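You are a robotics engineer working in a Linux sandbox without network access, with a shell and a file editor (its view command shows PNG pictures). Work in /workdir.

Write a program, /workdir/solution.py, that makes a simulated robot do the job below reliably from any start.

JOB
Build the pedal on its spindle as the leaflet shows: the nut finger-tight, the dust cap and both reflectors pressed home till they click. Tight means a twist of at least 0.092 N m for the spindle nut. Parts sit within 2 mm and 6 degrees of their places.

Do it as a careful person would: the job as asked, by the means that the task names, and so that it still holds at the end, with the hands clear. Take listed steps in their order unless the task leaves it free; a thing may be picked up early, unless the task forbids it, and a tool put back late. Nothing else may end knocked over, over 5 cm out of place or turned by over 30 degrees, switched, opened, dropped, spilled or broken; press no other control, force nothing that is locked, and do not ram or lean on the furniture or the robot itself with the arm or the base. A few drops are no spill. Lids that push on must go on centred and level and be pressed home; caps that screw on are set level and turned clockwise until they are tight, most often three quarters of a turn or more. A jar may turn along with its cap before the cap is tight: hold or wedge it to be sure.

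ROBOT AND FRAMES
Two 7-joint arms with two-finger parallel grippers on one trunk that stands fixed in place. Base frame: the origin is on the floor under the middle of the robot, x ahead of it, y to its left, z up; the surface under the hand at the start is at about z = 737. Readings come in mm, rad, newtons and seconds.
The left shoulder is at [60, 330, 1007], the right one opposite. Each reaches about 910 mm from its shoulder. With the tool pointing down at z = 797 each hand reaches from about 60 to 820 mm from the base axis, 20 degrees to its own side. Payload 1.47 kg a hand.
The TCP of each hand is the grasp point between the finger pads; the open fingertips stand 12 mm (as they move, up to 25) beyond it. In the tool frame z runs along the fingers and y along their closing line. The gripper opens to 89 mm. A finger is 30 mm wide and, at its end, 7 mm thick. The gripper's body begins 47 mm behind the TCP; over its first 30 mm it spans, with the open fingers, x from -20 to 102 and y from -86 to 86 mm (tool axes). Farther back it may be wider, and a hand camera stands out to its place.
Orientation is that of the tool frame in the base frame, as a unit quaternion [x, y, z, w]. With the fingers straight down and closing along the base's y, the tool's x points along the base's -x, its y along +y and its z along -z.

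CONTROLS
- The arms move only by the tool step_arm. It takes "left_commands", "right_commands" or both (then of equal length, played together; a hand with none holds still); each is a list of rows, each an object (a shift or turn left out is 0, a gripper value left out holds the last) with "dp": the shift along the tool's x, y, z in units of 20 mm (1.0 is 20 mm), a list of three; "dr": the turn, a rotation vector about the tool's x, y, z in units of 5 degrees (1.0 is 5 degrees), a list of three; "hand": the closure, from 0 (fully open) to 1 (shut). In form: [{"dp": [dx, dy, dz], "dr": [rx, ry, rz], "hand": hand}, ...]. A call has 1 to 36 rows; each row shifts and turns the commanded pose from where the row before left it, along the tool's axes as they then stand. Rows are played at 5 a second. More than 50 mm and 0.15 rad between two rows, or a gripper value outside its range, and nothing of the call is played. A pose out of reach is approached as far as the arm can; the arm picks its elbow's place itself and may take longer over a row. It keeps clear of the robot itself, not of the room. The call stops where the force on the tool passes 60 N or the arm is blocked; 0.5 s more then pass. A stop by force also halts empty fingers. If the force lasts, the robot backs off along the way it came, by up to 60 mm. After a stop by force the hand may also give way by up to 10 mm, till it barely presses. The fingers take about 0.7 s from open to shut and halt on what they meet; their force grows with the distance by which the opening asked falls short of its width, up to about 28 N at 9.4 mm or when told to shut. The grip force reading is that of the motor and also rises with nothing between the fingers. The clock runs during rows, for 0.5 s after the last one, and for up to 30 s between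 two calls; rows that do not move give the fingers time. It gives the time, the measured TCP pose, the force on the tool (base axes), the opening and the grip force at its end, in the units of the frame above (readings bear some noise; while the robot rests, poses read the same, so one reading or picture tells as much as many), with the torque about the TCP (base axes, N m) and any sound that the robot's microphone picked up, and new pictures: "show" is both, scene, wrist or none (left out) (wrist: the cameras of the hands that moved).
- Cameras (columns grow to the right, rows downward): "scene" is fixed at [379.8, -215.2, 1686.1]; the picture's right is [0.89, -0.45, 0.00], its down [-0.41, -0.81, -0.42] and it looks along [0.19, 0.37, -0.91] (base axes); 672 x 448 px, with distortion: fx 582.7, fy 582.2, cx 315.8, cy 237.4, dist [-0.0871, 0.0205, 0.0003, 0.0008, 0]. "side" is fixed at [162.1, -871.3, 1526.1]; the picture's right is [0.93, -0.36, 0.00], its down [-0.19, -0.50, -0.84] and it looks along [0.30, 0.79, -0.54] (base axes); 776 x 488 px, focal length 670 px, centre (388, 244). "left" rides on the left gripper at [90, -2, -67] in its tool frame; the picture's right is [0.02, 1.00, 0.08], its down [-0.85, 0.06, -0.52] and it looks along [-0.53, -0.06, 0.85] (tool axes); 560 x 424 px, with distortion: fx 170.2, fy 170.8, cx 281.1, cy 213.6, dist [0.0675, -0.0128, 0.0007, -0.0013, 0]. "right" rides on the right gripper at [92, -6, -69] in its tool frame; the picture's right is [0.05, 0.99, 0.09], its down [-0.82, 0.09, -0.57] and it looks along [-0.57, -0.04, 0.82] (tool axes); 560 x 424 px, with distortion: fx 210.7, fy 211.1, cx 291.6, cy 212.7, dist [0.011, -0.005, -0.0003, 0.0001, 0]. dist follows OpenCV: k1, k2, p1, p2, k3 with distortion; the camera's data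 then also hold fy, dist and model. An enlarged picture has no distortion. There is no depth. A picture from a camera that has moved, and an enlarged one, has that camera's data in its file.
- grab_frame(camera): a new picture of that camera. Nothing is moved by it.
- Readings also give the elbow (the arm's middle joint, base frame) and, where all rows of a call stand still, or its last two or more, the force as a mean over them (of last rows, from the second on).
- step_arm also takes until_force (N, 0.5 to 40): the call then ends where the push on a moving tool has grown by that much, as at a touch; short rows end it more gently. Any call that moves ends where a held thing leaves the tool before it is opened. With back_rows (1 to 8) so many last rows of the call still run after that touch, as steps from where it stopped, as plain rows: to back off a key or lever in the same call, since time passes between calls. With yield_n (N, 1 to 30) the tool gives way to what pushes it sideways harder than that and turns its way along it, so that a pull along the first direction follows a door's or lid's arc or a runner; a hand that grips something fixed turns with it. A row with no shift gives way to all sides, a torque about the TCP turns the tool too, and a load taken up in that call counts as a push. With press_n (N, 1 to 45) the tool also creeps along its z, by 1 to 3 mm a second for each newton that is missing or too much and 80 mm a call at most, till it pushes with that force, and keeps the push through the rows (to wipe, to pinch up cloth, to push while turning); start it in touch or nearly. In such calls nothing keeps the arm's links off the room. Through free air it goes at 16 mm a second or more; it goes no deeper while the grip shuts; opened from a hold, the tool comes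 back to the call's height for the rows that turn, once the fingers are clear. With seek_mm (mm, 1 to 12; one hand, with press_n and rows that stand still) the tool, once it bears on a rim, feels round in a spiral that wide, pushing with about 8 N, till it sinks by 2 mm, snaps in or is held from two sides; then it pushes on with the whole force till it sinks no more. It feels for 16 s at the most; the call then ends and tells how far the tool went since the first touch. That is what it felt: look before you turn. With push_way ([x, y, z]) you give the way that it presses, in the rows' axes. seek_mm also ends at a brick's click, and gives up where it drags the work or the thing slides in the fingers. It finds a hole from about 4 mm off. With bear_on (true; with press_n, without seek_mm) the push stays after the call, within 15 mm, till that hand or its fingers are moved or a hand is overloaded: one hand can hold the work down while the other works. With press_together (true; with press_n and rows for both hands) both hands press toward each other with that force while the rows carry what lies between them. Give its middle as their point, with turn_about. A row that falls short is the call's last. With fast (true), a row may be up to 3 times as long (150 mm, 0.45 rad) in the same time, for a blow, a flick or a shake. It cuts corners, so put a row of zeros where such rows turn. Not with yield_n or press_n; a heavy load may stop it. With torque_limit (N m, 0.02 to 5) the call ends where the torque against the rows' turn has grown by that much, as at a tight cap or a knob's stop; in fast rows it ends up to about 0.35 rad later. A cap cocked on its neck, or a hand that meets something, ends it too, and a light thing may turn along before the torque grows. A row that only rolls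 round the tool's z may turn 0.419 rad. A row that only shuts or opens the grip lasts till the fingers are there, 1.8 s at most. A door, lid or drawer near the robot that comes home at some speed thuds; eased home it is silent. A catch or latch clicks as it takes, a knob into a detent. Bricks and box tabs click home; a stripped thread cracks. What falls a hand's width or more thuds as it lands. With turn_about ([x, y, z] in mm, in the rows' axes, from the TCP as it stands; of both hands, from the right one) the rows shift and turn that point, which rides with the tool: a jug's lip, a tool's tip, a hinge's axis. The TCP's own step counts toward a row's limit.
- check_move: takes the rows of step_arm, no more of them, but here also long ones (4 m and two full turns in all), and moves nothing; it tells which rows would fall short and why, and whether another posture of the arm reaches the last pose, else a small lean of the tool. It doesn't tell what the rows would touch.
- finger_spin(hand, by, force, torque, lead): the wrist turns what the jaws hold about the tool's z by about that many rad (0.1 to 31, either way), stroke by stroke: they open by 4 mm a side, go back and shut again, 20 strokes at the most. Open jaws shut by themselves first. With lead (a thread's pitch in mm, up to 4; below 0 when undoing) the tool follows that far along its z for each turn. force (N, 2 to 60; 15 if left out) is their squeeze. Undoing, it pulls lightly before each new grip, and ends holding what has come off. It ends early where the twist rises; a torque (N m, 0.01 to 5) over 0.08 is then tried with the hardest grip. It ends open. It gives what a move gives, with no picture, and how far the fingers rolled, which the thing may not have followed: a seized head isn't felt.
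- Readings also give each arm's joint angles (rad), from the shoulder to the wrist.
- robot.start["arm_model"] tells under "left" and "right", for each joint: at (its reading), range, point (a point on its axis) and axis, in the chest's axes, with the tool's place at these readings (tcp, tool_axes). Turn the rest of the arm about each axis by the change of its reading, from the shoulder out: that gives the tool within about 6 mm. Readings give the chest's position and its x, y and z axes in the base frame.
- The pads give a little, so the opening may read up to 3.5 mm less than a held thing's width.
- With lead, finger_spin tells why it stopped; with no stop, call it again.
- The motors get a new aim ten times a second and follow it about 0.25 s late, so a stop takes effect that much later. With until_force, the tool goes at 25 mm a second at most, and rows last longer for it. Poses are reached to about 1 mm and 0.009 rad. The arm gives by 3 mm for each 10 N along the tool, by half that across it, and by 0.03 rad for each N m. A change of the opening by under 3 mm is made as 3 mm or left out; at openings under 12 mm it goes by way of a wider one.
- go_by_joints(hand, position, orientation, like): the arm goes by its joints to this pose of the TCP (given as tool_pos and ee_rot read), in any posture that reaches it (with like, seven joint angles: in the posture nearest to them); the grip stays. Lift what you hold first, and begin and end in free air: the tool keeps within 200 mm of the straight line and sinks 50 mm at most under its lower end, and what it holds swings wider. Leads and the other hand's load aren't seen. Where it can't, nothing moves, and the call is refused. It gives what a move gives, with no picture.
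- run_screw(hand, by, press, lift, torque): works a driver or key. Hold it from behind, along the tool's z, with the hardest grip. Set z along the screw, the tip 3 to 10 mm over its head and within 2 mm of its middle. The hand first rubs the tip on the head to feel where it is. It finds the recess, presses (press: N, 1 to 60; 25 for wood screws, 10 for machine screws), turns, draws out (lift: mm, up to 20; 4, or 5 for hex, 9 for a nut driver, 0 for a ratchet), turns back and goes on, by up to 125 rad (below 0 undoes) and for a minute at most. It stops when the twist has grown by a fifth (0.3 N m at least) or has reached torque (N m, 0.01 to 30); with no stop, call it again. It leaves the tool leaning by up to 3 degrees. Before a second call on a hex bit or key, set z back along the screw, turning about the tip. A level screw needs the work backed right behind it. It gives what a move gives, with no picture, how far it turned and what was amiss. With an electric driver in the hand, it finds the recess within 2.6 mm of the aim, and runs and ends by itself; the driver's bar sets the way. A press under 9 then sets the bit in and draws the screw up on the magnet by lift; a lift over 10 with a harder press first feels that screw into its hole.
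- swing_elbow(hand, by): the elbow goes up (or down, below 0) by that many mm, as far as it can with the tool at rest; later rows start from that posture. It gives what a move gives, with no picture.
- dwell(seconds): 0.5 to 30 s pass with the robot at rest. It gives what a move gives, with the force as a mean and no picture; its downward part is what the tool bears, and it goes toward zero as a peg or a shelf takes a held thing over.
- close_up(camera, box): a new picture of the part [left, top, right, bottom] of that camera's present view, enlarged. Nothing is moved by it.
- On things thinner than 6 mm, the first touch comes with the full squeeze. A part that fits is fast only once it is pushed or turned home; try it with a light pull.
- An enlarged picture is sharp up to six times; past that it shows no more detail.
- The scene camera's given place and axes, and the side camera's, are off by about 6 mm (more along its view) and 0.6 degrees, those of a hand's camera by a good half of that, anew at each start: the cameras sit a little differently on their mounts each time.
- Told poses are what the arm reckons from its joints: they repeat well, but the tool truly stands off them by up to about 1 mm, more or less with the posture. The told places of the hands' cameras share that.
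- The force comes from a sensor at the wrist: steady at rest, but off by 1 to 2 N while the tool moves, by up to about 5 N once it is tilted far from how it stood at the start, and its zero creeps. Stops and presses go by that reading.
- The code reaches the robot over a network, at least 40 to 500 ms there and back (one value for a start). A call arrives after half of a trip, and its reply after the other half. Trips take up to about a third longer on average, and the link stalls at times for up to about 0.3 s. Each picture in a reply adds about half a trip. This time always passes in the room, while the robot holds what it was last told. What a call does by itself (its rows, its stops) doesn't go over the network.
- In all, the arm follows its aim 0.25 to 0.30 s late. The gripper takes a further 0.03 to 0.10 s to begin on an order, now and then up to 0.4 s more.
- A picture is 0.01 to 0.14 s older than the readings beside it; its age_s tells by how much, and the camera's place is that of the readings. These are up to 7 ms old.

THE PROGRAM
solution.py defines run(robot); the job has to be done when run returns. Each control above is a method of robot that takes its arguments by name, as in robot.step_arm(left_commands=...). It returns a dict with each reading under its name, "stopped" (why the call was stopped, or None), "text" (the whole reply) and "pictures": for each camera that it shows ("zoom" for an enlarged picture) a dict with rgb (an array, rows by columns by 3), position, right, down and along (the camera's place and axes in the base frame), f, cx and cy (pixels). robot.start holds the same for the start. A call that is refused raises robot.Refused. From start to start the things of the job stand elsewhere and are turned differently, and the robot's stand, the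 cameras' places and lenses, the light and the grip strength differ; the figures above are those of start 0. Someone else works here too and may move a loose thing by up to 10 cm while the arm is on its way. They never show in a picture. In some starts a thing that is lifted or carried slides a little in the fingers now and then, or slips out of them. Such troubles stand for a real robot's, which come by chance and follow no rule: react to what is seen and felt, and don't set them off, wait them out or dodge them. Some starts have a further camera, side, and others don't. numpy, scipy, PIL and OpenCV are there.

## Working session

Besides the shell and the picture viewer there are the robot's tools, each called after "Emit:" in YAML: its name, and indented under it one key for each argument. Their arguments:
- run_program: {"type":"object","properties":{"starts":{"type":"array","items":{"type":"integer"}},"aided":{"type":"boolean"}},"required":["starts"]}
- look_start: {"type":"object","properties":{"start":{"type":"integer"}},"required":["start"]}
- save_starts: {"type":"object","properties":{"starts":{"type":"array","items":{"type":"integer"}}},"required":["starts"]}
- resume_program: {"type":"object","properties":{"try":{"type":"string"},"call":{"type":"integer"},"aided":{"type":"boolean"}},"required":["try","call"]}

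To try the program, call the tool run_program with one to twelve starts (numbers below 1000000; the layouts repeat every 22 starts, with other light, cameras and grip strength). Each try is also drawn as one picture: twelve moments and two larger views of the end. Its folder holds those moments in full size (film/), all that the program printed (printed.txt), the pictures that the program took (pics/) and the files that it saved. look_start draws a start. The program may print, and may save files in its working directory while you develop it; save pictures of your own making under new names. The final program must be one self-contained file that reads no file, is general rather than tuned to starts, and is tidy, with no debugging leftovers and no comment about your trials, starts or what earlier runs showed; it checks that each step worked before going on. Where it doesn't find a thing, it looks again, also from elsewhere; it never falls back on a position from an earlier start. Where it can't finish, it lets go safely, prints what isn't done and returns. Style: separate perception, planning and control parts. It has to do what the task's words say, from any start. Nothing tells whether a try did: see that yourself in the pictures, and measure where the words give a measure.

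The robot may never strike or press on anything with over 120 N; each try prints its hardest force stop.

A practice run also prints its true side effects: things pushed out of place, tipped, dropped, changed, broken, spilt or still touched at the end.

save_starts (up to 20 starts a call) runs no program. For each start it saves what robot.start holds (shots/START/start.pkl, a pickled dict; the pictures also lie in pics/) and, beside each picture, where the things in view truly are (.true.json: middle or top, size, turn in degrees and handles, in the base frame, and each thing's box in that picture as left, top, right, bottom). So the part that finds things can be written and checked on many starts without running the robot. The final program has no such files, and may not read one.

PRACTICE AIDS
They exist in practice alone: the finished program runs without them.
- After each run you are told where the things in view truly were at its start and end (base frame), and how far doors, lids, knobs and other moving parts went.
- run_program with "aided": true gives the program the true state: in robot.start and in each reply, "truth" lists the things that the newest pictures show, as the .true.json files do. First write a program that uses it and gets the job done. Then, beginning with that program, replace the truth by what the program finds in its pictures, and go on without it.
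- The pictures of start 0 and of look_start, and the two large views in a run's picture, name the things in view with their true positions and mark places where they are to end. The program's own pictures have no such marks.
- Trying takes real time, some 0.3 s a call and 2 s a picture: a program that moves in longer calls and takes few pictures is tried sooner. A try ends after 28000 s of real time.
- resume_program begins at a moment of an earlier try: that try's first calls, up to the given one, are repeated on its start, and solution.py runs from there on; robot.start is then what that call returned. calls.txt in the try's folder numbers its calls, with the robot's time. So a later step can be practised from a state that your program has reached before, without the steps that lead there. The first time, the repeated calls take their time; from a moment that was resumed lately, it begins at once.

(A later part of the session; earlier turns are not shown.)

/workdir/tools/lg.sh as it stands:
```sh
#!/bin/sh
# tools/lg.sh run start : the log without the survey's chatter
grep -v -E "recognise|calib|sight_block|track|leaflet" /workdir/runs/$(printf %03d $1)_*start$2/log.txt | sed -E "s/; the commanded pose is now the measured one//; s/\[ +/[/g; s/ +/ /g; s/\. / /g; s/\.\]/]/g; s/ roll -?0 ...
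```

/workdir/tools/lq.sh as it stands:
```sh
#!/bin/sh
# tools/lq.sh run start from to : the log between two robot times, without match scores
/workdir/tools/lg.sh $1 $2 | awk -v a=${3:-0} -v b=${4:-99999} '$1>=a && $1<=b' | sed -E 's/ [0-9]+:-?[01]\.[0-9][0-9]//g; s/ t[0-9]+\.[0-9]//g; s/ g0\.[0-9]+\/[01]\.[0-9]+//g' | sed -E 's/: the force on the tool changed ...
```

```bash
cd /workdir && cat dev/log.py | head -150
```

```text
# ---- dev logging (not part of the final program) ----
import time, pickle, sys
from PIL import Image
np.set_printoptions(precision=2, suppress=True, linewidth=220)
_T0=time.time(); _W=[None]; _N=[0]; _LOG=open('log.txt','w')
def _p(*a):
    w=_W[0]; print(f"[{time.time()-_T0:.0f}/{time.process_time():.0f}/{w.arm.reply['time_s'] if w else 0:.0f}]",*a,file=_LOG,flush=True)
def _pose(P): return 'None' if P is None else f"{place(P)} yaw {heading(P[:3,0]):.1f} tilt {tilt(P):.1f}"
def _tool(P): return f"{place(P).round(0)} face {heading(np.cross(UP,P[:3,1])*-1):.0f} lean {np.degrees(np.arcsin(P[2,0])):.0f} roll {np.degrees(np.arcsin(P[2,1])):.0f}"
def _wrap(owner,name,after=None,before=None):
    f=owner[name] if isinstance(owner,dict) else getattr(owner,name)
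    def g(*a,**k):
        if before: before(*a,**k)
        r=f(*a,**k)
        if after: after(r,*a,**k)
        return r
    if isinstance(owner,dict): owner[name]=g
    else: setattr(owner,name,g)
_G=globals(); _SC=[]; _LAST={}
_wrap(Worker,'__init__',lambda r,s,robot:_W.__setitem__(0,s))
def _look(v,s,points):
    _N[0]+=1; v.n=_N[0]
    pickle.dump(dict(jpg=cv2.imencode('.png',v.rgb.astype(np.uint8))[1],f=v.focal,c=v.centre,pose=v.pose,tool=s.arm.pose,width=s.arm.width,side=s.arm.side,
      held=s.part and (s.part.name,s.grip.frame),
      scene=s.scene and dict(block=s.scene.block,board=s.scene.board,scale=s.scene.scale,leaflet=s.scene.leaflet,parts=[(p.pose,p.mounted) for p in s.scene.parts])),open(f'v{v.n:03d}.pkl','wb'))
_wrap(Worker,'look',_look)
def _mark(v,shape,pose,sc):
    w=_W[0]; name=next((p.name for p in w.scene.parts if p.shape is shape),'block') if w.scene else 'block0'
    _LAST.setdefault(v.n,{})[name]=(pose,sc); pickle.dump(_LAST,open('fits.pkl','wb'))
_wrap(_G,'match',lambda r,v,shape,*a,**k:(_SC.append(f'v{v.n}:{r[0]:.2f}'),_mark(v,shape,r[1],r[0])))
_wrap(_G,'measure',lambda r,vs,shape,*a,**k:(_SC.append(f'={r[0]:.2f} t{tilt(r[1]):.1f}'),[_mark(v,shape,r[1],r[0]) for v in vs]))
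def _sc():
    s=' '.join(_SC); _SC.clear(); return s
def _truth(name):
    w=_W[0]; key={'seal':'pedal seal','red bearing':'red sealed','green bearing':'green sealed','body':'pedal body','nut':'spindle nut','first reflector':'reflector','second reflector':'reflector'}.get(name,name)
    return [(t['centre'],t['yaw'],t['tilt']) for t in _TR[0] if key in t['name']] or ''
_TR=[[]]
_wrap(_G,'camera_error',lambda r,s:_p('calib',round(r[0],2),place(r[1]@s[0][0].pose)-s[0][0].eye,rotation_vector(r[1])))
_wrap(_G,'sight_block',lambda r,*a:_p('sight_block',a[1],_sc()))
_wrap(_G,'size_block',lambda r,*a:_p('size_block',_pose(r[0]),round(r[1],4),_truth('block')))
_wrap(_G,'track_board',lambda r,v,sc:_p('track',_pose(sc.board),_pose(sc.block),_sc()))
_wrap(_G,'find_leaflet',lambda r,v,sc:_p('leaflet',f'v{v.n}',_pose(r)))
_wrap(_G,'recognise',lambda r,v,sc,part,pt:_p('recognise',part.name,pt,'->',round(r[0],2),_pose(r[1]),_sc(),_truth(part.name)))
_wrap(_G,'measure_loose',lambda r,v,sc,part:_p('loose',part.name,r,part.middle,_pose(part.pose),'table',round(sc.table,1),_sc(),_truth(part.name)))
_wrap(_G,'measure_fixture',lambda r,v,sc:_p('fixture',r,_pose(sc.block),('body '+_pose(inverse(sc.block@sc.body.seat.home)@sc.body.pose)) if sc.body.mounted else '',_sc()))
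_wrap(_G,'measure_mounted',lambda r,v,sc,part:_p('mounted',part.name,r,_pose(inverse(sc.home(part))@part.pose),'high',round(heading(-part.pose[:3,2])),_sc(),_truth(part.name)))
_wrap(_G,'measure_held',lambda r,v,tool,part,e,*a:_p('held',*(('None',) if r is None else ('d(tool)',place(r)-place(e),'rot',rotation_vector(r@inverse(e)))),_sc()))
def _plan(kind):
    return lambda r,s,part,*a,**k:_p(kind,part.name,None if r is None else f"{r.side} cost {r.cost:.1f} w {r.grip.width:.0f} "+(f"pick {_tool(part.pose@r.grip.frame)} " if kind=='transfer' and len(a)<2 else '')+f"end {_tool(r.end)} h {r.height} foot {place(inverse(r.grip.frame))}")
for _k in('transfer','touch'): _wrap(Planner,_k,_plan(_k))
_PR=[None]
def _note(r,s,control,**k):
    reply=s.reply
    ex=[l[:200] for l in reply['text'].split('\n') if l and not l.startswith(('left_','right_','chest','time_s','left joints','right joints','stops so far','hardest press'))]
    if _PR[0] is not None:
        F=s.force-_PR[0][1]; _PR[0][2].append((f"{_PR[0][0]-s.measured[2,3]:.1f}:{F[2]:.0f}({F[0]:.0f},{F[1]:.0f})"+(lambda d:f">{d:.1f}" if abs(d)>=1.5 else "")(dot(place(s.measured)-place(_PR[0][3]),np.cross(UP,_PR[0][3][:3,1])))).replace('-0,','0,').replace('-0)','0)').replace('(0,0)','').replace(':-0',':0')+(str(ex) if ex else ''))
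    elif ex and not _SW[0]: _p('   reply',s.side,ex,_tool(s.measured),'w',s.width,'F',s.force)
_wrap(Arm,'call',_note)
_SW=[0]; _EL=[0]
_wrap(Arm,'raise_elbow',lambda r,s:_SW.__setitem__(0,0),lambda s:_SW.__setitem__(0,1))
def _elb(r,s,c,**k):
    e=s.reply['left_elbow'][1]
    if e>410 and abs(e-_EL[-1])>12: _p('ELBOW',s.reply['left_elbow'],np.degrees(s.reply['left_joint angles']).round(0),_tool(s.pose),list(k)[-1]); _EL.append(e)
    _EL[0]=max(_EL[0],e)
_EL.append(0); _wrap(Arm,'call',_elb)
_wrap(Arm,'unwind',lambda r,s,p:_p('UNWIND',s.side,s.joints.round(0)))
_wrap(_G,'gauge',lambda r,v,sc,p:_SC.append(f'g{sc.gauged[-1]:.3f}/{sc.scale:.3f}'))
def _pb(s,*a,**k): _PR[0]=(s.pose[2,3],s.force,[],s.pose)
def _pa(name):
    def f(r,s,*a,**k):
        L=_PR[0][2]; _PR[0]=None
        L=[x for i,x in enumerate(L) if not x.endswith(':0') or i==len(L)-1]
        _p(name,np.round(a[:3],1) if name=='press' else '',r if not isinstance(r,float) else round(r,1),' '.join(L),'w',s.width)
    return f
for _k in('press','work_free','is_held_down'): _wrap(Arm,_k,_pa(_k),_pb)
_wrap(Arm,'can_play',lambda r,s,p:r or _p('cannot play',_CM[0]))
_wrap(Arm,'reached',lambda r,s,p,t:r or _p('not reached',place(s.measured)-place(p),rotation_vector(inverse(p)@s.measured)))
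_wrap(Setback,'__init__',lambda r,s,*a:_p('SETBACK',*a))
_CM=['']
class _Spy:
    def __init__(s,r): s.r=r
    def __getattr__(s,n):
        f=getattr(s.r,n)
        if n in('start','Refused'): return f
        def g(**k):
            r=f(**k)
            if 'truth' in r and n in('close_up','grab_frame'): _TR[0]=r['truth']
            if n=='check_move': _CM[0]=r['text'][:250]
            return r
        return g
_run=run
def run(robot):
    try: _run(_Spy(robot))
    finally: print('real',round(time.time()-_T0),'cpu',round(time.process_time()),'views',_N[0],'elbow',_EL[0])
_TQ=[None]
_wrap(Arm,'call',lambda r,s,c,**k:_TQ[0] is not None and _TQ[0].append(s.read('torque')[2]))
def _wa(r,s,*a):
    _p('wrench',r,'twist',round(s.twist),' '.join(f'{t:.2f}' for t in _TQ[0])); _TQ[0]=None
_wrap(Arm,'wrench',_wa,lambda s,*a:_TQ.__setitem__(0,[]))
_wrap(Planner,'drag',lambda r,s,part,*a:_p('DRAGPLAN',part.name,None if r is None else f"{r.side} cost {r.cost:.1f} {_tool(part.pose@r.grip.frame)} way {place(r.end)-place(part.pose@r.grip.frame)}"))
_GM=[99]
_wrap(Arm,'holds',lambda r,s,w,g:r and s.read('grasp_force')<_GM[0]-2 and (_GM.__setitem__(0,float(s.read('grasp_force'))),_p('lowG',_GM[0],s.width)) or r or _p('not held',s.read('grasp_force'),s.width))
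_wrap(Arm,'clasp',lambda r,s,w,soft:_p('clasp',round(w,1),s.width,'G',s.read('grasp_force')))
```

```bash
cd /workdir && cat runs/060_start215/printed.txt | cut -c1-150 | uniq -c; W=200 tools/lq.sh 60 215 | grep -v "SETBACK a move\|not reached" | awk '/transfer first reflector/{f=1} f' | head -90
```

```text
      1 seal: fitted
      1 red bearing: fitted
      1 body: fitted
      1 green bearing: fitted
      2 nut: it has turned in the fingers
      1 nut: fitted
      1 dust cap: fitted
      1 first reflector: the spindle did not show where it was
      6 first reflector: it did not go home
     16 first reflector: the spindle did not show where it was
      1 GAVE UP first reflector
      1 first reflector: fitted
      3 second reflector: it could not be taken from where it was last seen
     16 second reflector: the right hand did not get where it was sent
      1 GAVE UP second reflector
      1 second reflector: fitted
      1 real 5537 cpu 601 views 361 elbow 398.1
1663 transfer first reflector right cost 3.6 w 4 pick [744 -219 813] face -178 lean 15 end [682 3 883] face 166 lean 15 h 13.6 foot [-18.76 -0 63.85]
1677 loose first reflector True [743.2 -220.65 770.63] [743.2 -220.65 745.36] yaw 92.4 table 733.8
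1677 transfer first reflector right cost 3.6 w 4 pick [745 -221 812] face -178 lean 15 end [682 1 882] face 166 lean 15 h 13.6 foot [-18.76 -0 63.85]
1685 clasp 4.4 4.7 G 26.5
1687 work_free True -8.6:-1 w 4.7
1687 transfer first reflector right cost 1.8 w 4 end [682 1 882] face 166 lean 15 h 13.6 foot [-18.76 -0 63.85]
1692 reply right ['heard: thud'] [683 1 963] face -178 lean 15 w 29.9 F [0.7 0.1 0.3]
1694 DROP first reflector [682 1 962] face -178 lean 15
1694 not held 22.5 0.0
1694 SETBACK the first reflector is not in the fingers
1694 touch first reflector right cost 0.9 w 0 end [687 6 882] face -144 lean 10 foot [-21.94 0 77.9 ]
1704 fixture True [670.72 -36.36 746.4 ] yaw -12.7 body [0 0 0] yaw 88.9
1704 mounted first reflector False [-0.44 -0.06 93.91] yaw 16.2 high 16
1704 touch first reflector right cost 1.2 w 0 end [682 9 884] face -104 lean 15 foot [-26.83 0 76.84]
1715 fixture True [670.93 -36.3 746.41] yaw -12.6 body [0 0 0] yaw 88.9
1715 mounted first reflector True [1.93 -1.17 1.99] yaw -1.4 tilt 2.3 high 37
1715 touch first reflector right cost 1.2 w 0 end [682 9 884] face -104 lean 15 foot [-26.83 0 76.84]
1736 press [12.2 40 3.5] 12.6 7.1:1 8.6:3 9.1:7 9.7:10 10.1:13 10.8:16 11.4:19>1.6 12.6:21>1.9 12.7:2>1.9 w 0.0
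1741 reply right ['stopped in row 20 (right hand): the arm was blocked'] [686 12 869] face -104 lean 15 roll 2 w 0.0 F [-1 0.5 3.2]
1754 fixture False [670.93 -36.3 746.41] yaw -12.6 body [0 0 0] yaw 88.9
1766 SETBACK the spindle did not show where it was
1766 touch first reflector right cost 1.1 w 0 end [685 53 884] face -141 lean 15 foot [-26.83 0 76.84]
1774 fixture True [674.23 15.73 746.32] yaw -10.9 body [0 -0 0] yaw 120.8
1774 mounted first reflector True [0.16 1.02 1.14] yaw -3.2 tilt 1.4 high 154
1774 touch first reflector right cost 1.3 w 0 end [662 60 884] face -110 lean 15 foot [-26.83 0 76.84]
1800 press [11.3 40 3.5] 4.3 4.2:3 4.2:8 4.3:10 4.4:14 4.5:18 4.6:21(-4,-3) 4.7:24 4.5:28 4.6:31 4.6:35(-4,-2) 4.3:2>1.9['stopped in row 1 (right hand): the arm was blocked (hand on something outside)
1806 reply right ['stopped in row 20 (right hand): the arm was blocked (hand on something outside)'] [666 64 880] face -111 lean 12 roll 4 w 0.0 F [0.1 0.1 2.7]
1817 fixture True [674.19 15.62 746.42] yaw -10.9 body [0 0 0] yaw 117.9
1817 mounted first reflector False [0.16 1.02 1.14] yaw -3.2 tilt 1.4 high 151
1817 touch first reflector left cost 0.2 w 0 end [662 54 882] face 147 lean -0 foot [0 0 78.75]
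1842 fixture True [673.5 15.75 744.7 ] yaw -11.0 body [-0 0 0] yaw 118.0
1842 mounted first reflector False [0.16 1.02 1.14] yaw -3.2 tilt 1.4 high 151
1842 touch first reflector left cost 0.4 w 0 end [662 55 880] face 107 lean -0 foot [0 0 78.75]
1855 fixture True [673.58 15.75 744.19] yaw -11.0 body [-0 0 0] yaw 117.9
1855 mounted first reflector True [-1.46 0.1 1.21] yaw -0.5 tilt 0.2 high 133
1855 touch first reflector left cost 0.4 w 0 end [662 55 879] face 107 lean -0 foot [0 0 78.75]
1876 press [11.2 40 3.5] 4.4 3.6:3 3.7:7 3.7:13(-4,4) 3.9:15 3.9:21(-5,4) 4.1:24 4.2:27(-5,3) 4.2:31 4.3:35(-6,3) 4.3:39 4.4:40 3.8:1 w 0.0
1882 reply left ['stopped in row 20 (left hand): the arm was blocked'] [666 54 877] face 107 lean 3 roll -1 w 0.0 F [-1 -0.9 3.4]
1892 fixture True [676.21 13.77 744.75] yaw -11.1 body [0 0 0] yaw 118.4
1892 mounted first reflector True [0.18 -0.06 1.26] yaw 0.0 tilt 2.0 high 102
1892 touch first reflector left cost 1.0 w 0 end [664 53 880] face 67 lean -0 foot [0 0 78.75]
1914 press [11.3 40 3.5] 5.0 4.5:4 4.5:8 4.6:12 4.7:16(-4,2) 4.7:20 4.8:23(-4,3) 4.8:27 4.9:31(-4,2) 4.9:35(-4,3) 4.9:39(-4,3) 5.0:41 4.5:1 w 0.0
1920 reply left ['stopped in row 20 (left hand): the arm was blocked'] [666 53 877] face 67 lean 2 roll -2 w 0.0 F [-0.2 -0.9 3.5]
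1930 fixture True [678.46 12.41 744.3 ] yaw -11.1 body [0 0 0] yaw 118.5
1930 mounted first reflector True [0.02 -1.49 0.59] yaw 1.0 tilt 2.4 high 51
1930 touch first reflector left cost 1.1 w 0 end [666 51 879] face -113 lean -0 foot [0 0 78.75]
1956 press [10.8 40 3.5] 4.2 3.7:2 3.8:8 3.8:11 3.9:16(-4,3) 4.0:19(-4,2) 4.0:22 4.1:27(-4,2) 4.1:30(-5,2) 4.1:34(-4,2) 4.2:37(-4,2) 4.2:42(-6,3) 2.7:0 w 0.0
1962 reply left ['stopped in row 20 (left hand): the arm was blocked'] [669 51 876] face -113 lean -2 roll 2 w 0.0 F [-1.8 -0.6 3.9]
1972 fixture True [680.95 10.87 744.61] yaw -11.4 body [0 -0 0] yaw 118.1
1972 mounted first reflector True [1.99 -1.28 2.69] yaw -1.7 tilt 1.7 high 120
1972 SETBACK it did not go home
1972 touch first reflector left cost 0.4 w 0 end [669 50 880] face 127 lean -0 foot [0 0 78.75]
1984 fixture True [680.97 11.12 744.8 ] yaw -11.4 body [0 0 0] yaw 118.4
1984 mounted first reflector True [-2.85 -2.78 6.37] yaw 0.4 tilt 0.2 high -48
1984 touch first reflector left cost 0.5 w 0 end [669 50 880] face 107 lean -0 foot [0 0 78.75]
2007 press [16.4 40 3.5] 10.3 9.7:2 9.9:7 9.9:10 10.0:14 10.1:19(-5,4) 9.9:21 10.0:25 10.1:29(-5,4) 10.2:33(-4,3) 10.2:37(-4,2) 10.3:40 10.3:42 9.7:2 w 0.0
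2012 reply left ['stopped in row 20 (left hand): the arm was blocked'] [672 50 876] face 106 lean 3 roll -1 w 0.0 F [-1.7 -1 4.6]
2022 fixture True [683.61 9.48 744.44] yaw -11.5 body [0 0 0] yaw 120.2
2022 mounted first reflector False [-2.85 -2.78 6.37] yaw 0.4 tilt 0.2 high -46
2022 touch first reflector left cost 0.5 w 0 end [671 48 880] face 149 lean -0 foot [0 0 78.75]
2032 fixture True [683.6 9.36 744.3 ] yaw -11.5 body [0 -0 0] yaw 120.1
2032 mounted first reflector True [-0.07 2.41 0.78] yaw 0.9 tilt 3.2 high -179
2032 touch first reflector left cost 1.7 w 0 end [671 48 879] face -91 lean -0 foot [0 0 78.75]
2060 press [11.1 40 3.5] 4.6 3.9:3 4.0:7 4.0:11(-4,2) 4.1:15(-4,3) 4.2:19(-4,2) 4.3:22(-4,2) 4.3:26(-5,2) 4.4:30(-4,2) 4.4:32 4.5:36(-5,3) 4.6:41 4.0:1 w 0.0
2065 reply left ['stopped in row 20 (left hand): the arm was blocked'] [673 48 876] face -92 lean -3 roll 1 w 0.0 F [-1.9 -0.4 3.9]
2075 fixture True [686.16 8.21 744.9 ] yaw -11.6 body [0 -0 0] yaw 119.3
2075 mounted first reflector False [0.02 2.41 0.81] yaw 0.9 tilt 3.2 high 180
2075 touch first reflector left cost 2.0 w 0 end [678 56 881] face 68 lean -5 foot [16.98 0 78.43]
2094 fixture True [686.22 8.12 745.03] yaw -11.7 body [0 0 0] yaw 119.5
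2094 mounted first reflector True [0.06 -1.7 -2.38] yaw -0.9 tilt 1.1 high 3
2094 touch first reflector left cost 2.0 w 0 end [678 56 881] face 68 lean -5 foot [16.98 0 78.43]
2116 press [7.7 40 3.5] 2.0 0.9:3 1.0:7 1.0:10 1.2:15 1.3:17 1.4:23(-6,4) 1.7:25(-4,2) 1.8:28 1.9:33(-5,3) 2.0:36(-4,3) 1.9:38 2.0:41 1.1:1>-1.7 w 0.0
2121 reply left ['stopped in row 20 (left hand): the arm was blocked (hand on something outside)'] [683 60 876] face 67 lean 2 roll -5 w 0.0 F [-1.3 -0.3 3.7]
2133 fixture True [688.49 6.21 744.84] yaw -11.2 body [-0 0 0] yaw 117.1
2133 mounted first reflector False [0.06 -1.7 -2.38] yaw -0.9 tilt 1.1 high 1
2133 touch first reflector left cost 2.5 w 0 end [669 51 881] face 146 lean -5 foot [16.98 0 78.43]
2143 fixture True [688.5 6.27 744.76] yaw -11.6 body [-0 -0 0] yaw 117.4
2143 mounted first reflector True [-1.06 0.12 0.41] yaw -1.2 tilt 0.3 high -87
2143 SETBACK it did not go home
2143 touch first reflector left cost 0.9 w 0 end [677 45 880] face 126 lean -0 foot [0 0 78.64]
2151 fixture True [688.41 6.24 744.69] yaw -11.5 body [-0 0 0] yaw 117.4
2151 mounted first reflector False [-1.06 0.12 0.41] yaw -1.2 tilt 0.3 high -87
2151 touch first reflector left cost 1.2 w 0 end [677 45 880] face 86 lean -0 foot [0 0 78.64]
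2161 fixture True [688.48 6.17 744.88] yaw -11.6 body [0 0 0] yaw 117.4
2161 mounted first reflector True [-1.92 0.51 2.68] yaw 3.8 tilt 0.4 high -10
2161 touch first reflector left cost 1.3 w 0 end [677 45 880] face 86 lean -0 foot [0 0 78.64]
2182 press [12.7 40 3.5] 6.4 5.7:3 5.8:6 5.9:10 6.0:14 6.0:17 6.1:22 6.2:26(-5,3) 6.3:29(-4,2) 6.3:32 6.3:38(-6,4) 6.4:39 6.4:41 5.9:2 w 0.0
2187 reply left ['stopped in row 20 (left hand): the arm was blocked'] [680 47 876] face 85 lean 3 roll -1 w 0.0 F [-1.8 -1.3 4.6]
2197 fixture True [690.52 4.98 744.65] yaw -11.5 body [0 0 0] yaw 116.1
2197 mounted first reflector True [-1.9 1.26 1.72] yaw -0.4 tilt 1.1 high -139
```

```bash
cd /workdir && cat src/30_vision.py
```

```text
# ---------------------------------------------------------------------------------------------
# Perception: matching shapes to pictures
# ---------------------------------------------------------------------------------------------

class View:
    """A picture without distortion, the pose of its camera, and the (shape, pose) of each finger in it."""

    def __init__(self, picture, pose, blockers=()):
        self.rgb = picture["rgb"].astype(np.float32)
        self.size = np.array(self.rgb.shape[1::-1])
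        self.focal, self.centre = picture["f"], np.array([picture["cx"], picture["cy"]]) - 0.5
        self.pose, self.blockers = pose, list(blockers)
        self.fields = {}

    @property
    def eye(self):
        return place(self.pose)

    def grain(self, points):
        """The size of a pixel at these points."""
        return np.maximum((points - self.eye) @ self.pose[:3, 2], 1.0) / self.focal

    def project(self, points):
        return ((points - self.eye) @ self.pose[:3, :2]) / self.grain(points)[..., None] + self.centre

    def cast(self, pixels, point, normal=UP):
        """Where the rays through these pixels meet a plane."""
        rays = (pixels - self.centre) / self.focal @ self.pose[:3, :2].T + self.pose[:3, 2]
        return self.eye + rays * ((point - self.eye) @ normal / (rays @ normal))[..., None]

    def shows(self, points):
        pixels = self.project(points)
        return ((pixels > 3) & (pixels < self.size - 4)).all(-1)

    def edge_field(self, shrink):
        """Edges of the shrunk picture as complex numbers: twice their direction, and a strength up to 1."""
        if shrink not in self.fields:
            small = cv2.resize(self.rgb, None, fx=1 / shrink, fy=1 / shrink, interpolation=cv2.INTER_AREA)
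            small = 22 * np.sqrt(cv2.GaussianBlur(small, (0, 0), 0.5 + 0.5 / shrink) + 10)
            slope = (cv2.Scharr(small, -1, 1, 0) + 1j * cv2.Scharr(small, -1, 0, 1)) / 32
            field = (slope ** 2).sum(-1)
            self.fields[shrink] = (field / (abs(field) + 25)).astype(np.complex64)
        return self.fields[shrink]


def sample(image, pixels):
    pixels = np.asarray(pixels, np.float32)
    return cv2.remap(image, pixels[..., 0], pixels[..., 1], cv2.INTER_LINEAR, borderMode=cv2.BORDER_REPLICATE)


def unblocked(view, points, blockers=()):
    """Which points are in the picture and not behind one of the blockers, each a (shape, pose)."""
    seen = view.shows(points)
    for shape, pose in [*view.blockers, *blockers]:
        back = inverse(pose)
        seen[seen] = ~shape.hides(apply(back, points[seen]), apply(back, view.eye))
    return seen


class Trace:
    """The edges that a shape in a given pose should show in one view."""

    def __init__(self, view, shape, pose, blockers=()):
        points, tangents, contour = shape.outline(apply(inverse(pose), view.eye))
        points = apply(pose, points)
        seen = unblocked(view, points, blockers)
        self.view, self.points, self.tangents = view, points[seen], tangents[seen] @ pose[:3, :3].T
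        foreshortening = length(np.cross(unit(self.tangents), unit(self.points - view.eye)))
        self.weights = np.where(contour[seen], 1.0, 0.5) * foreshortening

    def drawn(self, motion=np.eye(4)):
        """The moved points, their pixels and the edges' normals in the picture."""
        points = apply(motion, self.points)
        pixels = self.view.project(points)
        along = self.view.project(apply(motion, self.points + 0.1 * self.tangents)) - pixels
        return points, pixels, unit(along[:, ::-1] * [1, -1])

    def best_shift(self, shrink, reach):
        """How well the edges agree with the picture (up to 1) at the best shift within reach, in pixels."""
        if len(self.points) < 8:
            return 0.0, np.zeros(2)
        some = np.linspace(0, len(self.points) - 1, min(len(self.points), 200)).astype(int)
        _, pixels, normals = self.drawn()
        cols, rows = ((pixels[some] + 0.5) / shrink).astype(int).T
        steps = int(np.ceil(reach / shrink))
        field = np.pad(self.view.edge_field(shrink), (steps, steps + 1))
        windows = np.lib.stride_tricks.sliding_window_view(field, (2 * steps + 1,) * 2)[rows, cols]
        expected = self.weights[some] * (normals[some] @ [1, -1j]) ** 2 / self.weights[some].sum()
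        scores = np.einsum("i,ijk->jk", expected.astype(np.complex64), windows).real
        row, col = np.unravel_index(scores.argmax(), scores.shape)
        return float(scores[row, col]), (np.array([col, row]) - steps) * shrink

    def gaps(self, motion, reach):
        """For each moved point: itself, the way across its edge, the mm to the picture's edge, and a weight."""
        points, pixels, normals = self.drawn(motion)
        grain = self.view.grain(points)
        step, ticks = max(reach / np.median(grain) / 8, 0.35), np.arange(-9, 10)
        image = cv2.GaussianBlur(self.view.rgb, (0, 0), max(0.6, 0.7 * step))
        line = pixels[:, None] + step * ticks[:, None] * normals[:, None]
        colours = sum(sample(image, line + side * normals[:, None, ::-1] * [1, -1]) for side in (-2, 0, 2)) / 3
        slope = length(colours[:, 2:] - colours[:, :-2]) / (2 * step)
        before, here, after = slope[:, :-2], slope[:, 1:-1], slope[:, 2:]
        peaks = here * ((here >= after) & (here > before))
        best = np.arange(len(points)), np.argmax(np.sqrt(peaks) * np.exp(-0.5 * (ticks[2:-2] / 6) ** 2), 1)
        between = 0.5 * (before - after)[best] / np.minimum((before - 2 * here + after)[best], -1e-6)
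        gaps = (ticks[2:-2][best[1]] + np.clip(between, -0.5, 0.5)) * step * grain
        strength = (peaks[best] * max(1.0, step)) ** 2
        weights = self.weights * strength / (strength + 9) / (1 + (gaps / (2.8 * step * grain)) ** 2) ** 2
        across = normals @ self.view.pose[:3, :2].T
        across -= np.outer(dot(normals, pixels - self.view.centre) / self.view.focal, self.view.pose[:3, 2])
        return points, across, gaps, weights / (0.025 + 1.6 * grain ** 2)


def fit(traces, pivot, spread, reach):
    """The motion that lays the traces on the pictures' edges, found within about reach mm.

    The spread tells how far it may go: shifts along and turns about the pivot's axes, and growth.
    """
    spread, values = np.append(spread, [1e-6] * (7 - len(spread))), np.zeros(7)
    traces = [trace for trace in traces if len(trace.points) >= 8]
    motion, back = np.eye(4), inverse(pivot)
    for now in np.geomspace(reach, 0.25, 7) if traces else ():
        points, across, gaps, weights = map(np.concatenate, zip(*[trace.gaps(motion, now) for trace in traces]))
        points, across = apply(back, points) - values[:3], across @ pivot[:3, :3]
        slopes = np.column_stack([across, np.radians(np.cross(points, across)), dot(points, across)]) * spread
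        normal = slopes.T @ (slopes * weights[:, None]) + np.eye(7)
        values += spread * np.linalg.solve(normal, slopes.T @ (weights * gaps) - values / spread)
        motion = pivot @ nudge(values) @ grown(1 + values[6]) @ back
    return motion


def agreement(view, shape, pose, blockers=()):
    """How well the picture shows the shape in just this pose, from about 0 to 1."""
    shrink = max(1, round(0.3 / view.grain(apply(pose, shape.middle))))
    return Trace(view, shape, pose, blockers).best_shift(shrink, 0)[0]


def refine(views, shape, pose, spread, reach, blockers=(), axes=np.eye(4)):
    """The pose that fits these views best, starting from one that is nearly right."""
    for now in (reach, min(reach, 0.6)):
        pivot = placed(axes, apply(pose, shape.middle))
        pose = fit([Trace(view, shape, pose, blockers) for view in views], pivot, spread, now) @ pose
    return pose


def match(view, shape, guesses, radius, spread, blockers=(), axes=np.eye(4), level=True):
    """Slides each guess up to radius mm, level or across the view, and refines the best: (agreement, pose)."""
    found = []
    for guess in guesses:
        middle = apply(guess, shape.middle)
        grain = view.grain(middle)
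        shrink = max(1, round(np.clip(shape.radius / 32, 0.45, 5) / grain))
        score, offset = Trace(view, shape, guess, blockers).best_shift(shrink, radius / grain)
        target = view.cast(view.project(middle) + offset, middle, UP if level else unit(middle - view.eye))
        found.append((score, shift(*target - middle) @ guess, 2.2 * shrink * grain))
    poses = [refine([view], shape, pose, spread, reach, blockers, axes)
             for _, pose, reach in sorted(found, key=lambda entry: -entry[0])[:3]]
    return best_of((agreement(view, shape, pose, blockers), pose) for pose in poses)


def camera_error(sightings):
    """The motion that takes a hand camera from its told pose to its true one, in the tool frame.

    Each sighting is a view in the tool frame and the pose of a finger that it shows.
    """
    rows, wanted = [], []
    for view, pose in sightings:
        trace = Trace(view, finger_shape(), pose)
        middle = trace.points.mean(0)
        grain = view.grain(middle)
        _, offset = trace.best_shift(max(1, round(0.8 / grain)), 11 / grain)
        seen = view.cast(view.project(middle) + offset, middle, unit(middle - view.eye))
        rows.append(np.eye(3) - np.outer(*[unit(seen - view.eye)] * 2))
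        wanted.append(rows[-1] @ (seen - middle))
    motion = shift(*np.linalg.lstsq(np.vstack(rows), np.concatenate(wanted), rcond=None)[0])
    for reach in (2.0, 0.6):
        traces = [Trace(view, finger_shape(), motion @ pose) for view, pose in sightings]
        motion = fit(traces, traces[0].view.pose, [4, 4, 4, 0.2, 0.2, 0.2], reach) @ motion
    return min(agreement(view, finger_shape(), motion @ pose) for view, pose in sightings), inverse(motion)
```

```bash
cd /workdir && cat src/35_perception.py
```

```text
def crossing(views, points):
    """Where the lines of sight from the views through these points meet."""
    ways = [unit(point - view.eye) for view, point in zip(views, points)]
    across = [np.eye(3) - np.outer(way, way) for way in ways]
    return np.linalg.solve(sum(across), sum(a @ view.eye for a, view in zip(across, views)))


def measure(views, shape, guesses, radius, spread, blockers=()):
    """Finds the shape in each of two views and fits it to both: (the poorer agreement, pose)."""
    found = [match(view, shape, guesses, radius, spread, blockers, level=False) for view in views]
    best = best_of(found)[1]
    middle = crossing(views, [apply(pose, shape.middle) for _, pose in found])
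    crossed = shift(*middle - apply(best, shape.middle)) @ best
    poses = [refine(views, shape, pose, spread, reach, blockers)
             for pose, reach in ((best, 1.5), (crossed, 1.5), (crossed, shape.radius / 13))]
    return best_of((min(agreement(view, shape, pose, blockers) for view in views), pose) for pose in poses)


# ---------------------------------------------------------------------------------------------
# Perception: cameras, and finding things on the table
# ---------------------------------------------------------------------------------------------

SEEN = 0.3  # the agreement from which a shape counts as seen where it is expected
FOUND = 0.45  # the same for a search of the whole table
SURE = 0.6  # from here on no other lookout needs trying
PLAIN = 0.7  # from here on no other pose needs trying
LOOSE = [4, 4, 4, 4, 4, 4]  # the spread of a fit to a loose part
PAINTS = {"blue": (-1, 0, 1), "orange": (1, 0, -1), "red": (1, -1.6, 0.6), "green": (-1, 1.6, -0.6),
          "black": (-0.3, -0.4, -0.3)}  # weights of the logarithms of red, green and blue


def picture_pose(picture):
    pose = shift(*picture["position"])
    pose[:3, :3] = Rotation.from_matrix(np.transpose([picture[k] for k in ("right", "down", "along")])).as_matrix()
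    return pose


class Camera:
    """A hand's camera. Its mount is its pose in the tool frame."""

    def __init__(self, robot, side, tool):
        self.robot, self.side = robot, side
        self.lens = robot.grab_frame(camera=side)["pictures"][side]
        self.told = self.mount = inverse(tool) @ picture_pose(self.lens)
        self.calibrated = False

    def shoot(self, points):
        """An enlarged picture of these points of the tool frame, and the tool's pose according to it."""
        lens, local = self.lens, apply(inverse(self.mount), points)
        flat = np.clip(local[:, :2] / np.maximum(local[:, 2:], 1.0), -1.7, 1.7)
        square = np.minimum(dot(flat, flat), 3.0)[:, None]
        k1, k2 = lens.get("dist", (0, 0))[:2]
        pixels = flat * (1 + k1 * square + k2 * square ** 2) * lens["f"] + [lens["cx"], lens["cy"]]
        size = np.array(lens["rgb"].shape[1::-1])
        low, high = np.clip([pixels.min(0), pixels.max(0)], 0, size)
        extent = size * max(1 / 6, *(high - low) / size)
        corner = np.clip((low + high - extent) / 2, 0, size - extent)
        frame = [int(round(value)) for value in (*corner, *corner + extent)]
        picture = self.robot.close_up(camera=self.side, box=frame)["pictures"]["zoom"]
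        return picture, picture_pose(picture) @ inverse(self.told)

    def sight_fingers(self, width, which):
        """Sightings of some of the two fingers, for calibrating."""
        poses = [fingers(np.eye(4), width)[k][1] for k in which]
        picture, _ = self.shoot(np.vstack([around(apply(pose, finger_shape().points), 9) for pose in poses]))
        return [(View(picture, self.told), pose) for pose in poses]

    def calibrate(self, sightings):
        score, error = camera_error(sightings)
        if score > SEEN:
            self.mount, self.calibrated = error @ self.told, True


def paint_map(view, paint):
    return np.log(view.rgb + 8) @ np.float32(PAINTS[paint])


def painted(view, part, pose, blockers=()):
    """Whether the red or green band that tells the three rings apart is as it should be for this part."""
    if part.paint not in ("red", "green", "black"):
        return True
    points = apply(pose, part.shape.cloud)
    points = points[unblocked(view, points, blockers)]
    if len(points) < 8:
        return False
    redness = paint_map(view, "red")
    green, red = np.percentile(sample(redness, view.project(points)[None]), [8, 92]) - np.median(redness)
    return part.paint == ("black" if max(red, -green) < 0.3 else "red" if red > -green else "green")


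class Overhead:
    """A view redrawn as a map of a level plane, with the parts hidden by known things marked."""

    def __init__(self, view, low, high, height, cell):
        xs, ys = np.meshgrid(*[np.arange(a, b, cell) for a, b in zip(low, high)])
        self.view, self.cell, self.points = view, cell, np.dstack([xs, ys, np.full(xs.shape, height)])
        self.pixels = view.project(self.points)
        blur = max(0.3, 0.4 * cell / np.median(view.grain(self.points)))
        self.tones = np.log(sample(cv2.GaussianBlur(view.rgb, (0, 0), blur), self.pixels) + 8)

    def blurred(self, image, size):
        return cv2.GaussianBlur(image, (0, 0), size / self.cell)

    def open_to_view(self, things):
        hidden = np.zeros(self.view.size[::-1], np.uint8)
        for shape, pose in [*things, *self.view.blockers]:
            pixels = np.clip(self.view.project(around(apply(pose, shape.points), 2.5)), -1e4, 1e4)
            cv2.fillConvexPoly(hidden, cv2.convexHull(pixels.astype(np.int32)), 255)
        return (sample(hidden, self.pixels) == 0) & self.view.shows(self.points)

    def open_ground(self, scene, part):
        """Where the part might show: on the table, the board, the block's top, or a peg if it is round."""
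        pegs = scene.fittings[:len(PEGS)] if part.round else ()
        slab, *spindle = scene.block_shape.solids
        local = apply(inverse(scene.block), self.view.cast(self.pixels, apply(scene.block, slab.span[1] * UP)))
        on_top = abs(local).max(-1) < 48 * scene.scale
        others = scene.things(scene.block_shape, *pegs)[1:] + [(Shape(spindle), scene.block)]
        return self.open_to_view(others) & (on_top | self.open_to_view([(Shape([slab]), scene.block)]))

    def contrast(self):
        """The tones against those of the ground round about."""
        ground = cv2.medianBlur(np.uint8(70 * (self.tones - 2)), 2 * int(45 / self.cell) + 1)
        return self.tones - (np.float32(ground) / 70 + 2)

    def peaks(self, scores, count, apart):
        """The highest (score, point), keeping a distance from each other."""
        scores, found = scores.copy(), []
        while len(found) < count and scores.max() > 0:
            row, col = np.unravel_index(scores.argmax(), scores.shape)
            found.append((float(scores[row, col]), self.points[row, col]))
            cv2.circle(scores, (int(col), int(row)), int(apart / self.cell), 0, -1)
        return found

    def spots(self, part, ground):
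        """Places that look like the part in colour and size."""
        likeness = self.contrast @ np.float32(PAINTS[part.paint])
        size = 2.5 if part.paint == "orange" else min(part.shape.radius / 2.2, 10)
        scores = self.blurred(likeness * ground, size)
        window = np.ones((2 * int(2.5 * size / self.cell) + 1,) * 2, np.uint8)
        scores = np.minimum(scores, cv2.morphologyEx(scores, cv2.MORPH_TOPHAT, window))
        return self.peaks(scores, 6, max(12, 0.6 * part.shape.radius))

    def busy_spots(self, part, ground):
        """Places with edges in all directions, as on bare steel, which has no colour of its own."""
        fine = self.blurred(self.tones, 0.7)
        slope = cv2.Scharr(fine, -1, 1, 0) + 1j * cv2.Scharr(fine, -1, 0, 1)
        field = (slope ** 2).sum(-1) * ground
        total, real, imaginary = [self.blurred(np.float32(values), 0.5 * part.shape.radius)
                                  for values in (abs(field), field.real, field.imag)]
        return self.peaks(np.sqrt(np.maximum(total - np.hypot(real, imaginary), 0)), 6, 14)


def block_spots(overhead):
    """Places where something blue-grey is ringed by wood."""
    blueness = overhead.blurred(overhead.tones @ np.float32(PAINTS["blue"]), 6)

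    def ring(radius):
        return np.array([ndimage.shift(blueness, radius / overhead.cell * spin[:2, 0], order=0, mode="nearest")
                         for spin in spins(22.5)])
    scores = np.percentile(ring(32), 25, axis=0) - np.percentile(ring(80), 75, axis=0)
    return [point for _, point in overhead.peaks(np.float32(scores * overhead.open_to_view([])), 3, 60)]


def sight_block(view, point):
    """The view and a pose, of any size, in which the block shows near this point; None if it does not."""
    guesses = [shift(*point) @ spin @ grown(size) for spin in spins(5, 90) for size in (0.88, 0.92, 0.96, 1.0, 1.05)]
    score, pose = match(view, block_shape(), guesses, 35, [5, 5, 10, 0.3, 0.3, 5])
    return (view, pose) if score > FOUND else None


def size_block(sightings):
    """The block's pose and scale from two sightings. Highlights on its round edges make it look a little small."""
    (views, poses), shape = zip(*sightings), block_shape()

    def best(guesses, reach):
        fits = [refine(views, shape, guess, [4, 4, 4, 0.6, 0.6, 2, 0.03], reach) for guess in guesses]
        return max(fits, key=lambda one: sum(agreement(view, shape, one) for view in views) + 4 * length(one[:3, 0]))

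    middles = [apply(pose, 27 * UP) for pose in poses]
    met = crossing(views, middles)
    pose = best([about(view.eye, grown(size * length(met - view.eye) / length(middle - view.eye))) @ pose
                 for view, pose, middle in zip(views, poses, middles) for size in (0.97, 1, 1.03)], 2.5)
    between = (views[0].eye + views[1].eye) / 2
    pose = best([about(between, grown(size)) @ pose for size in np.linspace(0.97, 1.03, 13)], 1.2)
    return upright(pose, np.zeros(3)), float(length(pose[:3, 0]))


def track_board(view, scene):
    """Brings the places of the board and of the block up to date from one view, as far as they show in it."""
    def tracked(shape, pose):
        guesses = [pose @ turn(z=angle) for angle in range(-42, 43, 3)]
        score, found = match(view, shape, guesses, 110, [5, 5, 0.001, 0.001, 0.001, 5])
        return upright(found, np.zeros(3)) if score > SEEN else pose

    scene.move_board(tracked(scene.board_shape, scene.board))
    scene.move_block(tracked(scene.block_shape, scene.block))


def board_side(view, block, scale):
    """The square block's pose, turned so that the board and its fittings lie as in the view."""
    shapes = [board_shape(), *fitting_shapes()[3:]]
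    return best_of((sum(Trace(view, shape, block @ spin @ grown(scale)).best_shift(1, 4)[0] for shape in shapes),
                    block @ spin) for spin in spins(90))[1]


def find_leaflet(view, scene):
    """The pose of the sheet, from the step to white at its foot behind the board; None if there is none."""
    brightness = cv2.GaussianBlur(-paint_map(view, "black"), (0, 0), 1)
    depths, sides = np.arange(150, 380, 2.0), np.arange(-400, 401, 10.0)
    grid = np.dstack([*np.meshgrid(depths, sides), np.zeros((len(sides), len(depths)))])
    found = []
    for angle in np.arange(-30, 31):
        frame = placed(scene.board, [*scene.board[:2, 3], scene.table]) @ turn(z=angle)
        points = apply(frame, grid)
        seen = view.shows(points) & ~scene.over_board(points - 10 * frame[:3, 0])
        step = ndimage.correlate1d(sample(brightness, view.project(points)), np.repeat([-1, 0, 1], [5, 1, 5]) / 5, 1)
        scores = ndimage.uniform_filter1d(np.where(seen, np.tanh(2 * step), 0.15), 41, 0, mode="constant")
        row, col = np.unravel_index(scores.argmax(), scores.shape)
        found.append((scores[row, col], frame @ shift(*grid[row, col])))
    score, pose = best_of(found)
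    return pose if score > 0.25 else None


def resting_guesses(view, scene, part, point, rotations):
    """The part lying in each of these ways, so that its middle shows where this point does."""
    poses, pixel = [], view.project(point)
    for rotation in rotations:
        middle = point
        for _ in range(2):
            pose = part.resting(rotation, scene.ground(middle))
            middle = view.cast(pixel, apply(pose, part.shape.middle))
        poses.append(part.resting(rotation, scene.ground(middle)))
    return poses


def leads(overheads, scene, part):
    """The places where the part is most likely to lie, by colour, by texture and by outline."""
    grounds = [overhead.open_ground(scene, part) for overhead in overheads]
    cues = [Overhead.spots] * (part.paint in PAINTS) + [Overhead.busy_spots] * (part.paint in ("steel", "red", "green"))
    ranked = []
    for cue in cues:
        found = sorted(((strength, overhead.view, point) for overhead, ground in zip(overheads, grounds)
                        for strength, point in cue(overhead, part, ground)), key=lambda entry: -entry[0])
        for strength, view, point in found[:10 if len(part.rests) < 30 else 4]:
            grain = view.grain(point)
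            shrink = max(1, round(part.shape.radius / 32 / grain))
            outline = max(Trace(view, part.shape, guess).best_shift(shrink, 0.6 * part.shape.radius / grain)[0]
                          for guess in resting_guesses(view, scene, part, point, part.rests))
            ranked.append((outline * np.sqrt(strength / found[0][0]), point))
    points = []
    for _, point in sorted(ranked, key=lambda entry: -entry[0]):
        if all(length(point - other) > 10 for other in points):
            points.append(point)
    return points[:4]


def likeliest(view, shape, fits):
    """The best of these (agreement, pose). Of two that agree alike, the one that accounts for more edges wins."""
    return max(fits, key=lambda entry: entry[0] * Trace(view, shape, entry[1]).weights.sum() ** 0.15)


def homed_in(find, part, pose, angle, propped):
    """The best (agreement, pose) that find gives for guesses round this pose.

    A part that may be propped up is tipped this way and that for as long as it then shows better.
    """
    def turned(axes, by):
        middle = apply(pose, part.shape.middle)
        return [pose] + [about(middle, turn(*sign * by * axis)) @ pose for axis in axes for sign in (-1, 1)]

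    before, (score, pose) = 0.0, find(turned([UP], angle))
    while propped and max(before + 0.02, SEEN) < score < PLAIN + 0.1:
        before, (score, pose) = score, best_of([(score, pose), find(turned(pose[:3, :3].T, 10))])
    return score, pose


def recognise(view, scene, part, point):
    """How well the part shows near this point, lying on any face or propped up: (agreement, pose).

    A fit that rests on few edges counts for less.
    """
    blockers, shape, propped = scene.standing(part.shape), part.shape, scene.may_prop(part, point)
    find = functools.partial(match, view, shape, radius=4, spread=LOOSE, blockers=blockers)

    def best(rotations):
        _, pose = find(resting_guesses(view, scene, part, point, rotations), radius=6 + 0.6 * shape.radius)
        fits = [homed_in(find, part, pose @ flip, 5, propped and (part.round or part.sided)) for flip in part.flips]
        return likeliest(view, shape, fits)

    score, pose = best(part.rests)
    if propped and score < PLAIN:
        step, leans = (12, (23, 90)) if part is scene.body else (12 if part.keyed else 30, (20, 40, 60, 78))
        leaning = best([spin @ turn(x=lean) @ turn(z=90) for spin in spins(step) for lean in leans])
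        score, pose = best_of([(score, pose), leaning]) if leaning[0] > PLAIN - 0.1 else (score, pose)
    rotation = placed(part.squared(pose, 12 if propped else 45), 0)
    rested, = resting_guesses(view, scene, part, apply(pose, shape.middle), [rotation])
    outline, whole = [trace.weights.sum() + 1 for trace in (
        Trace(view, shape, pose, scene.things(shape)[1:]), Trace(view, shape, shift(*point - shape.middle)))]
    return score * painted(view, part, pose, blockers) * min(outline / whole, 1) ** 0.3, rested


# ---------------------------------------------------------------------------------------------
# Perception: measuring from close by
# ---------------------------------------------------------------------------------------------

def gauge(views, scene, pose):
    """Brings the kit's size up to date from two views of the body, its largest part. Returns the body's pose."""
    body, blockers = scene.body, scene.standing(scene.body.shape)
    growth = length(refine(views, body.shape, pose, LOOSE + [0.02], 1.2, blockers)[:3, 0])
    scene.gauged.append(scene.scale * growth)
    if abs(np.median(scene.gauged) - scene.scale) > 0.002:
        scene.resize(float(np.median(scene.gauged)))
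    return refine(views, body.shape, pose, LOOSE, 1.2, blockers)


def measure_loose(views, scene, part):
    """Brings a loose part's pose up to date. Returns whether it is still where it was seen."""
    blockers, middle = scene.standing(part.shape), part.middle
    find = functools.partial(measure, views, part.shape, radius=14, spread=LOOSE, blockers=blockers)
    propped = scene.may_prop(part, middle)
    score, pose = likeliest(views[0], part.shape,
                            [homed_in(find, part, part.pose @ flip, 10, propped) for flip in part.flips])
    if score < SEEN or not any(painted(view, part, pose, blockers) for view in views):
        return False
    if part is scene.body and score > FOUND:
        pose = gauge(views, scene, pose)
    pose = part.squared(pose, 8 if propped else 20)
    offset = apply(pose, part.shape.middle) - middle
    if length(offset) < 8:
        scene.reframe(shift(*offset[:2]))
    rise = apply(pose, part.shape.points)[:, 2].min() - scene.ground(middle + offset)[2]
    if abs(rise) < 5:
        scene.reframe(shift(z=rise))
    part.pose = pose
    return True


def measure_upright(views, scene, shape, pose, period, lean=0.1):
    """Measures a thing that may have slid or turned about its upright axis: (agreement, pose)."""
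    found, spread = (-1.0, pose), [4, 4, 4, lean, lean, 3]
    for angles in ((0, -5, 5), np.arange(0, period, 6)):
        guesses = [(found[1] if found[0] > FOUND else pose) @ turn(z=angle) for angle in angles]
        found = best_of([found, measure(views, shape, guesses, 14, spread, scene.standing(shape))])
        if found[0] > SURE + 0.05:
            break
    turned = heading(found[1][:3, 0]) - heading(pose[:3, 0])
    return found[0], found[1] @ turn(z=wrapped(turned, period) - turned)


def measure_fixture(views, scene):
    """Brings the poses of the block and of the body on it up to date. Returns whether they were seen."""
    body = scene.body
    score, pose = measure_upright(views, scene, scene.block_shape, scene.block, 90)
    block = upright(pose, UP * SPINDLE_TIP * scene.scale) if score > FOUND else scene.block
    if not body.mounted:
        scene.move_block(block)
        return score > FOUND
    bare, wobbly = score > SURE, not scene.top_bearing.seated
    score, pose = measure_upright(views, scene, body.shape, body.pose, 180, 2 if wobbly else 0.1)
    if bare and score < SEEN / 2 and not body.seated:  # it has come off the spindle
        body.pose, body.mounted = None, False
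    if score < FOUND:
        return False
    found = gauge(views, scene, pose) if score > SURE else pose
    pose = upright(found, UP * 0.9 * body.shape.high[2])
    if body.seated:  # it hides much of the block, and tells the spindle's place better
        block = placed(block, place(found if wobbly else pose) - place(body.seat.home))
    scene.move_block(block)
    scene.move_body(pose)
    if body.seated and wobbly:
        score, block = measure(views, thread_shape().scaled(scene.scale), [block], 3, [1, 1, 0.1, 0.01, 0.01, 0.01],
                               scene.standing(scene.block_shape))
        if score > FOUND:
            scene.block = placed(scene.block, [*block[:2, 3], scene.block[2, 3]])
    return True


def measure_mounted(views, scene, part):
    """Brings up to date the pose of a part that was let go on its seat. Returns whether it is still there."""
    home, blockers = scene.home(part), scene.standing(part.shape)
    heights = np.arange(0, max(apply(inverse(home), place(part.pose))[2], 0) + 4, 4)

    def best(turns):
        guesses = [home @ shift(z=height) @ spin for height in heights for spin in turns]
        return measure(views, part.shape, guesses, 3, [0.5, 0.5, 3, 3, 3, 6], blockers)

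    score, pose = best(spins(15, 60) if part.seat.threaded else [np.eye(4)])
    if part.round and score < SURE:  # it may hang askew
        score, pose = best_of([(score, pose), best([spin @ turn(x=lean) for spin in spins(30) for lean in (14, 28)])])
    offset = apply(inverse(home) @ pose, part.shape.middle) - part.shape.middle
    if score < (FOUND if part.round else SEEN) or length(offset[:2]) > 4 or offset[2] < -3:
        return False
    part.pose = pose
    return any(painted(view, part, pose, blockers) for view in views)


def height_above_home(scene, part):
    return part.middle[2] - apply(scene.home(part), part.shape.middle)[2]


def body_skew(scene, way):
    """How far the mounted body is turned from facing this way with a broad side."""
    return wrapped(heading(scene.body.pose[:3, 1]) - heading(way), 180)


def blur_all_but_orange(view):
    """Rids the view of edges that could be taken for a reflector's short ends. Bright wood is a little orange, too."""
    redness = cv2.GaussianBlur(np.log(view.rgb + 8) @ np.float32([1, -1, 0]), (0, 0), 1)
    orange = redness > np.median(redness) + 0.1 + view.rgb[..., 0] / 1000
    sharp = np.minimum(5 * cv2.GaussianBlur(np.float32(orange), (0, 0), 3.5), 1)[..., None]
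    view.rgb, view.fields = sharp * view.rgb + (1 - sharp) * cv2.GaussianBlur(view.rgb, (0, 0), 12), {}


def measure_held(view, tool, part, expected):
    """The held part's pose in the tool frame, or None. It may have slid, swung or rolled between the pads."""
    pivot, sideways = UP * (fingertip(10) - 6), turn(z=heading(tool[:3, 1]) - 90)
    spread = [0.7, 0.5, 2, 0.5, 2, 0.5 if part.keyed else 4]
    if part.keyed and abs(expected[1, 1]) > 0.7:  # of a slab seen face on, the distance and the swing hardly show
        spread[0] = spread[4] = 0.25
    if part.paint == "orange":
        blur_all_but_orange(view)
    swung = [about(pivot, turn(y=angle)) @ expected for angle in range(-48, 49, 8)]
    rolled = [expected @ turn(z=angle) for angle in range(-24, 25, 8)]
    score, pose = match(view, part.shape, [tool @ expected], 2.5, spread, axes=sideways, level=False)
    if score < SURE:
        moved = match(view, part.shape, tool @ np.array(swung + rolled), 12, spread, axes=sideways, level=False)
        score, pose = moved if moved[0] > score + 0.1 else (score, pose)
    sight = unit(min(apply(pose, part.shape.points), key=lambda point: point[2]) - view.eye)
    farther = dot(apply(pose @ inverse(expected), pivot) - apply(tool, pivot), sight)
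    if part.keyed and abs(farther) < 1.8:  # so thin a part does not show its distance that closely
        pose = shift(*-farther * sight) @ pose
    return inverse(tool) @ pose if score > SEEN else None
```

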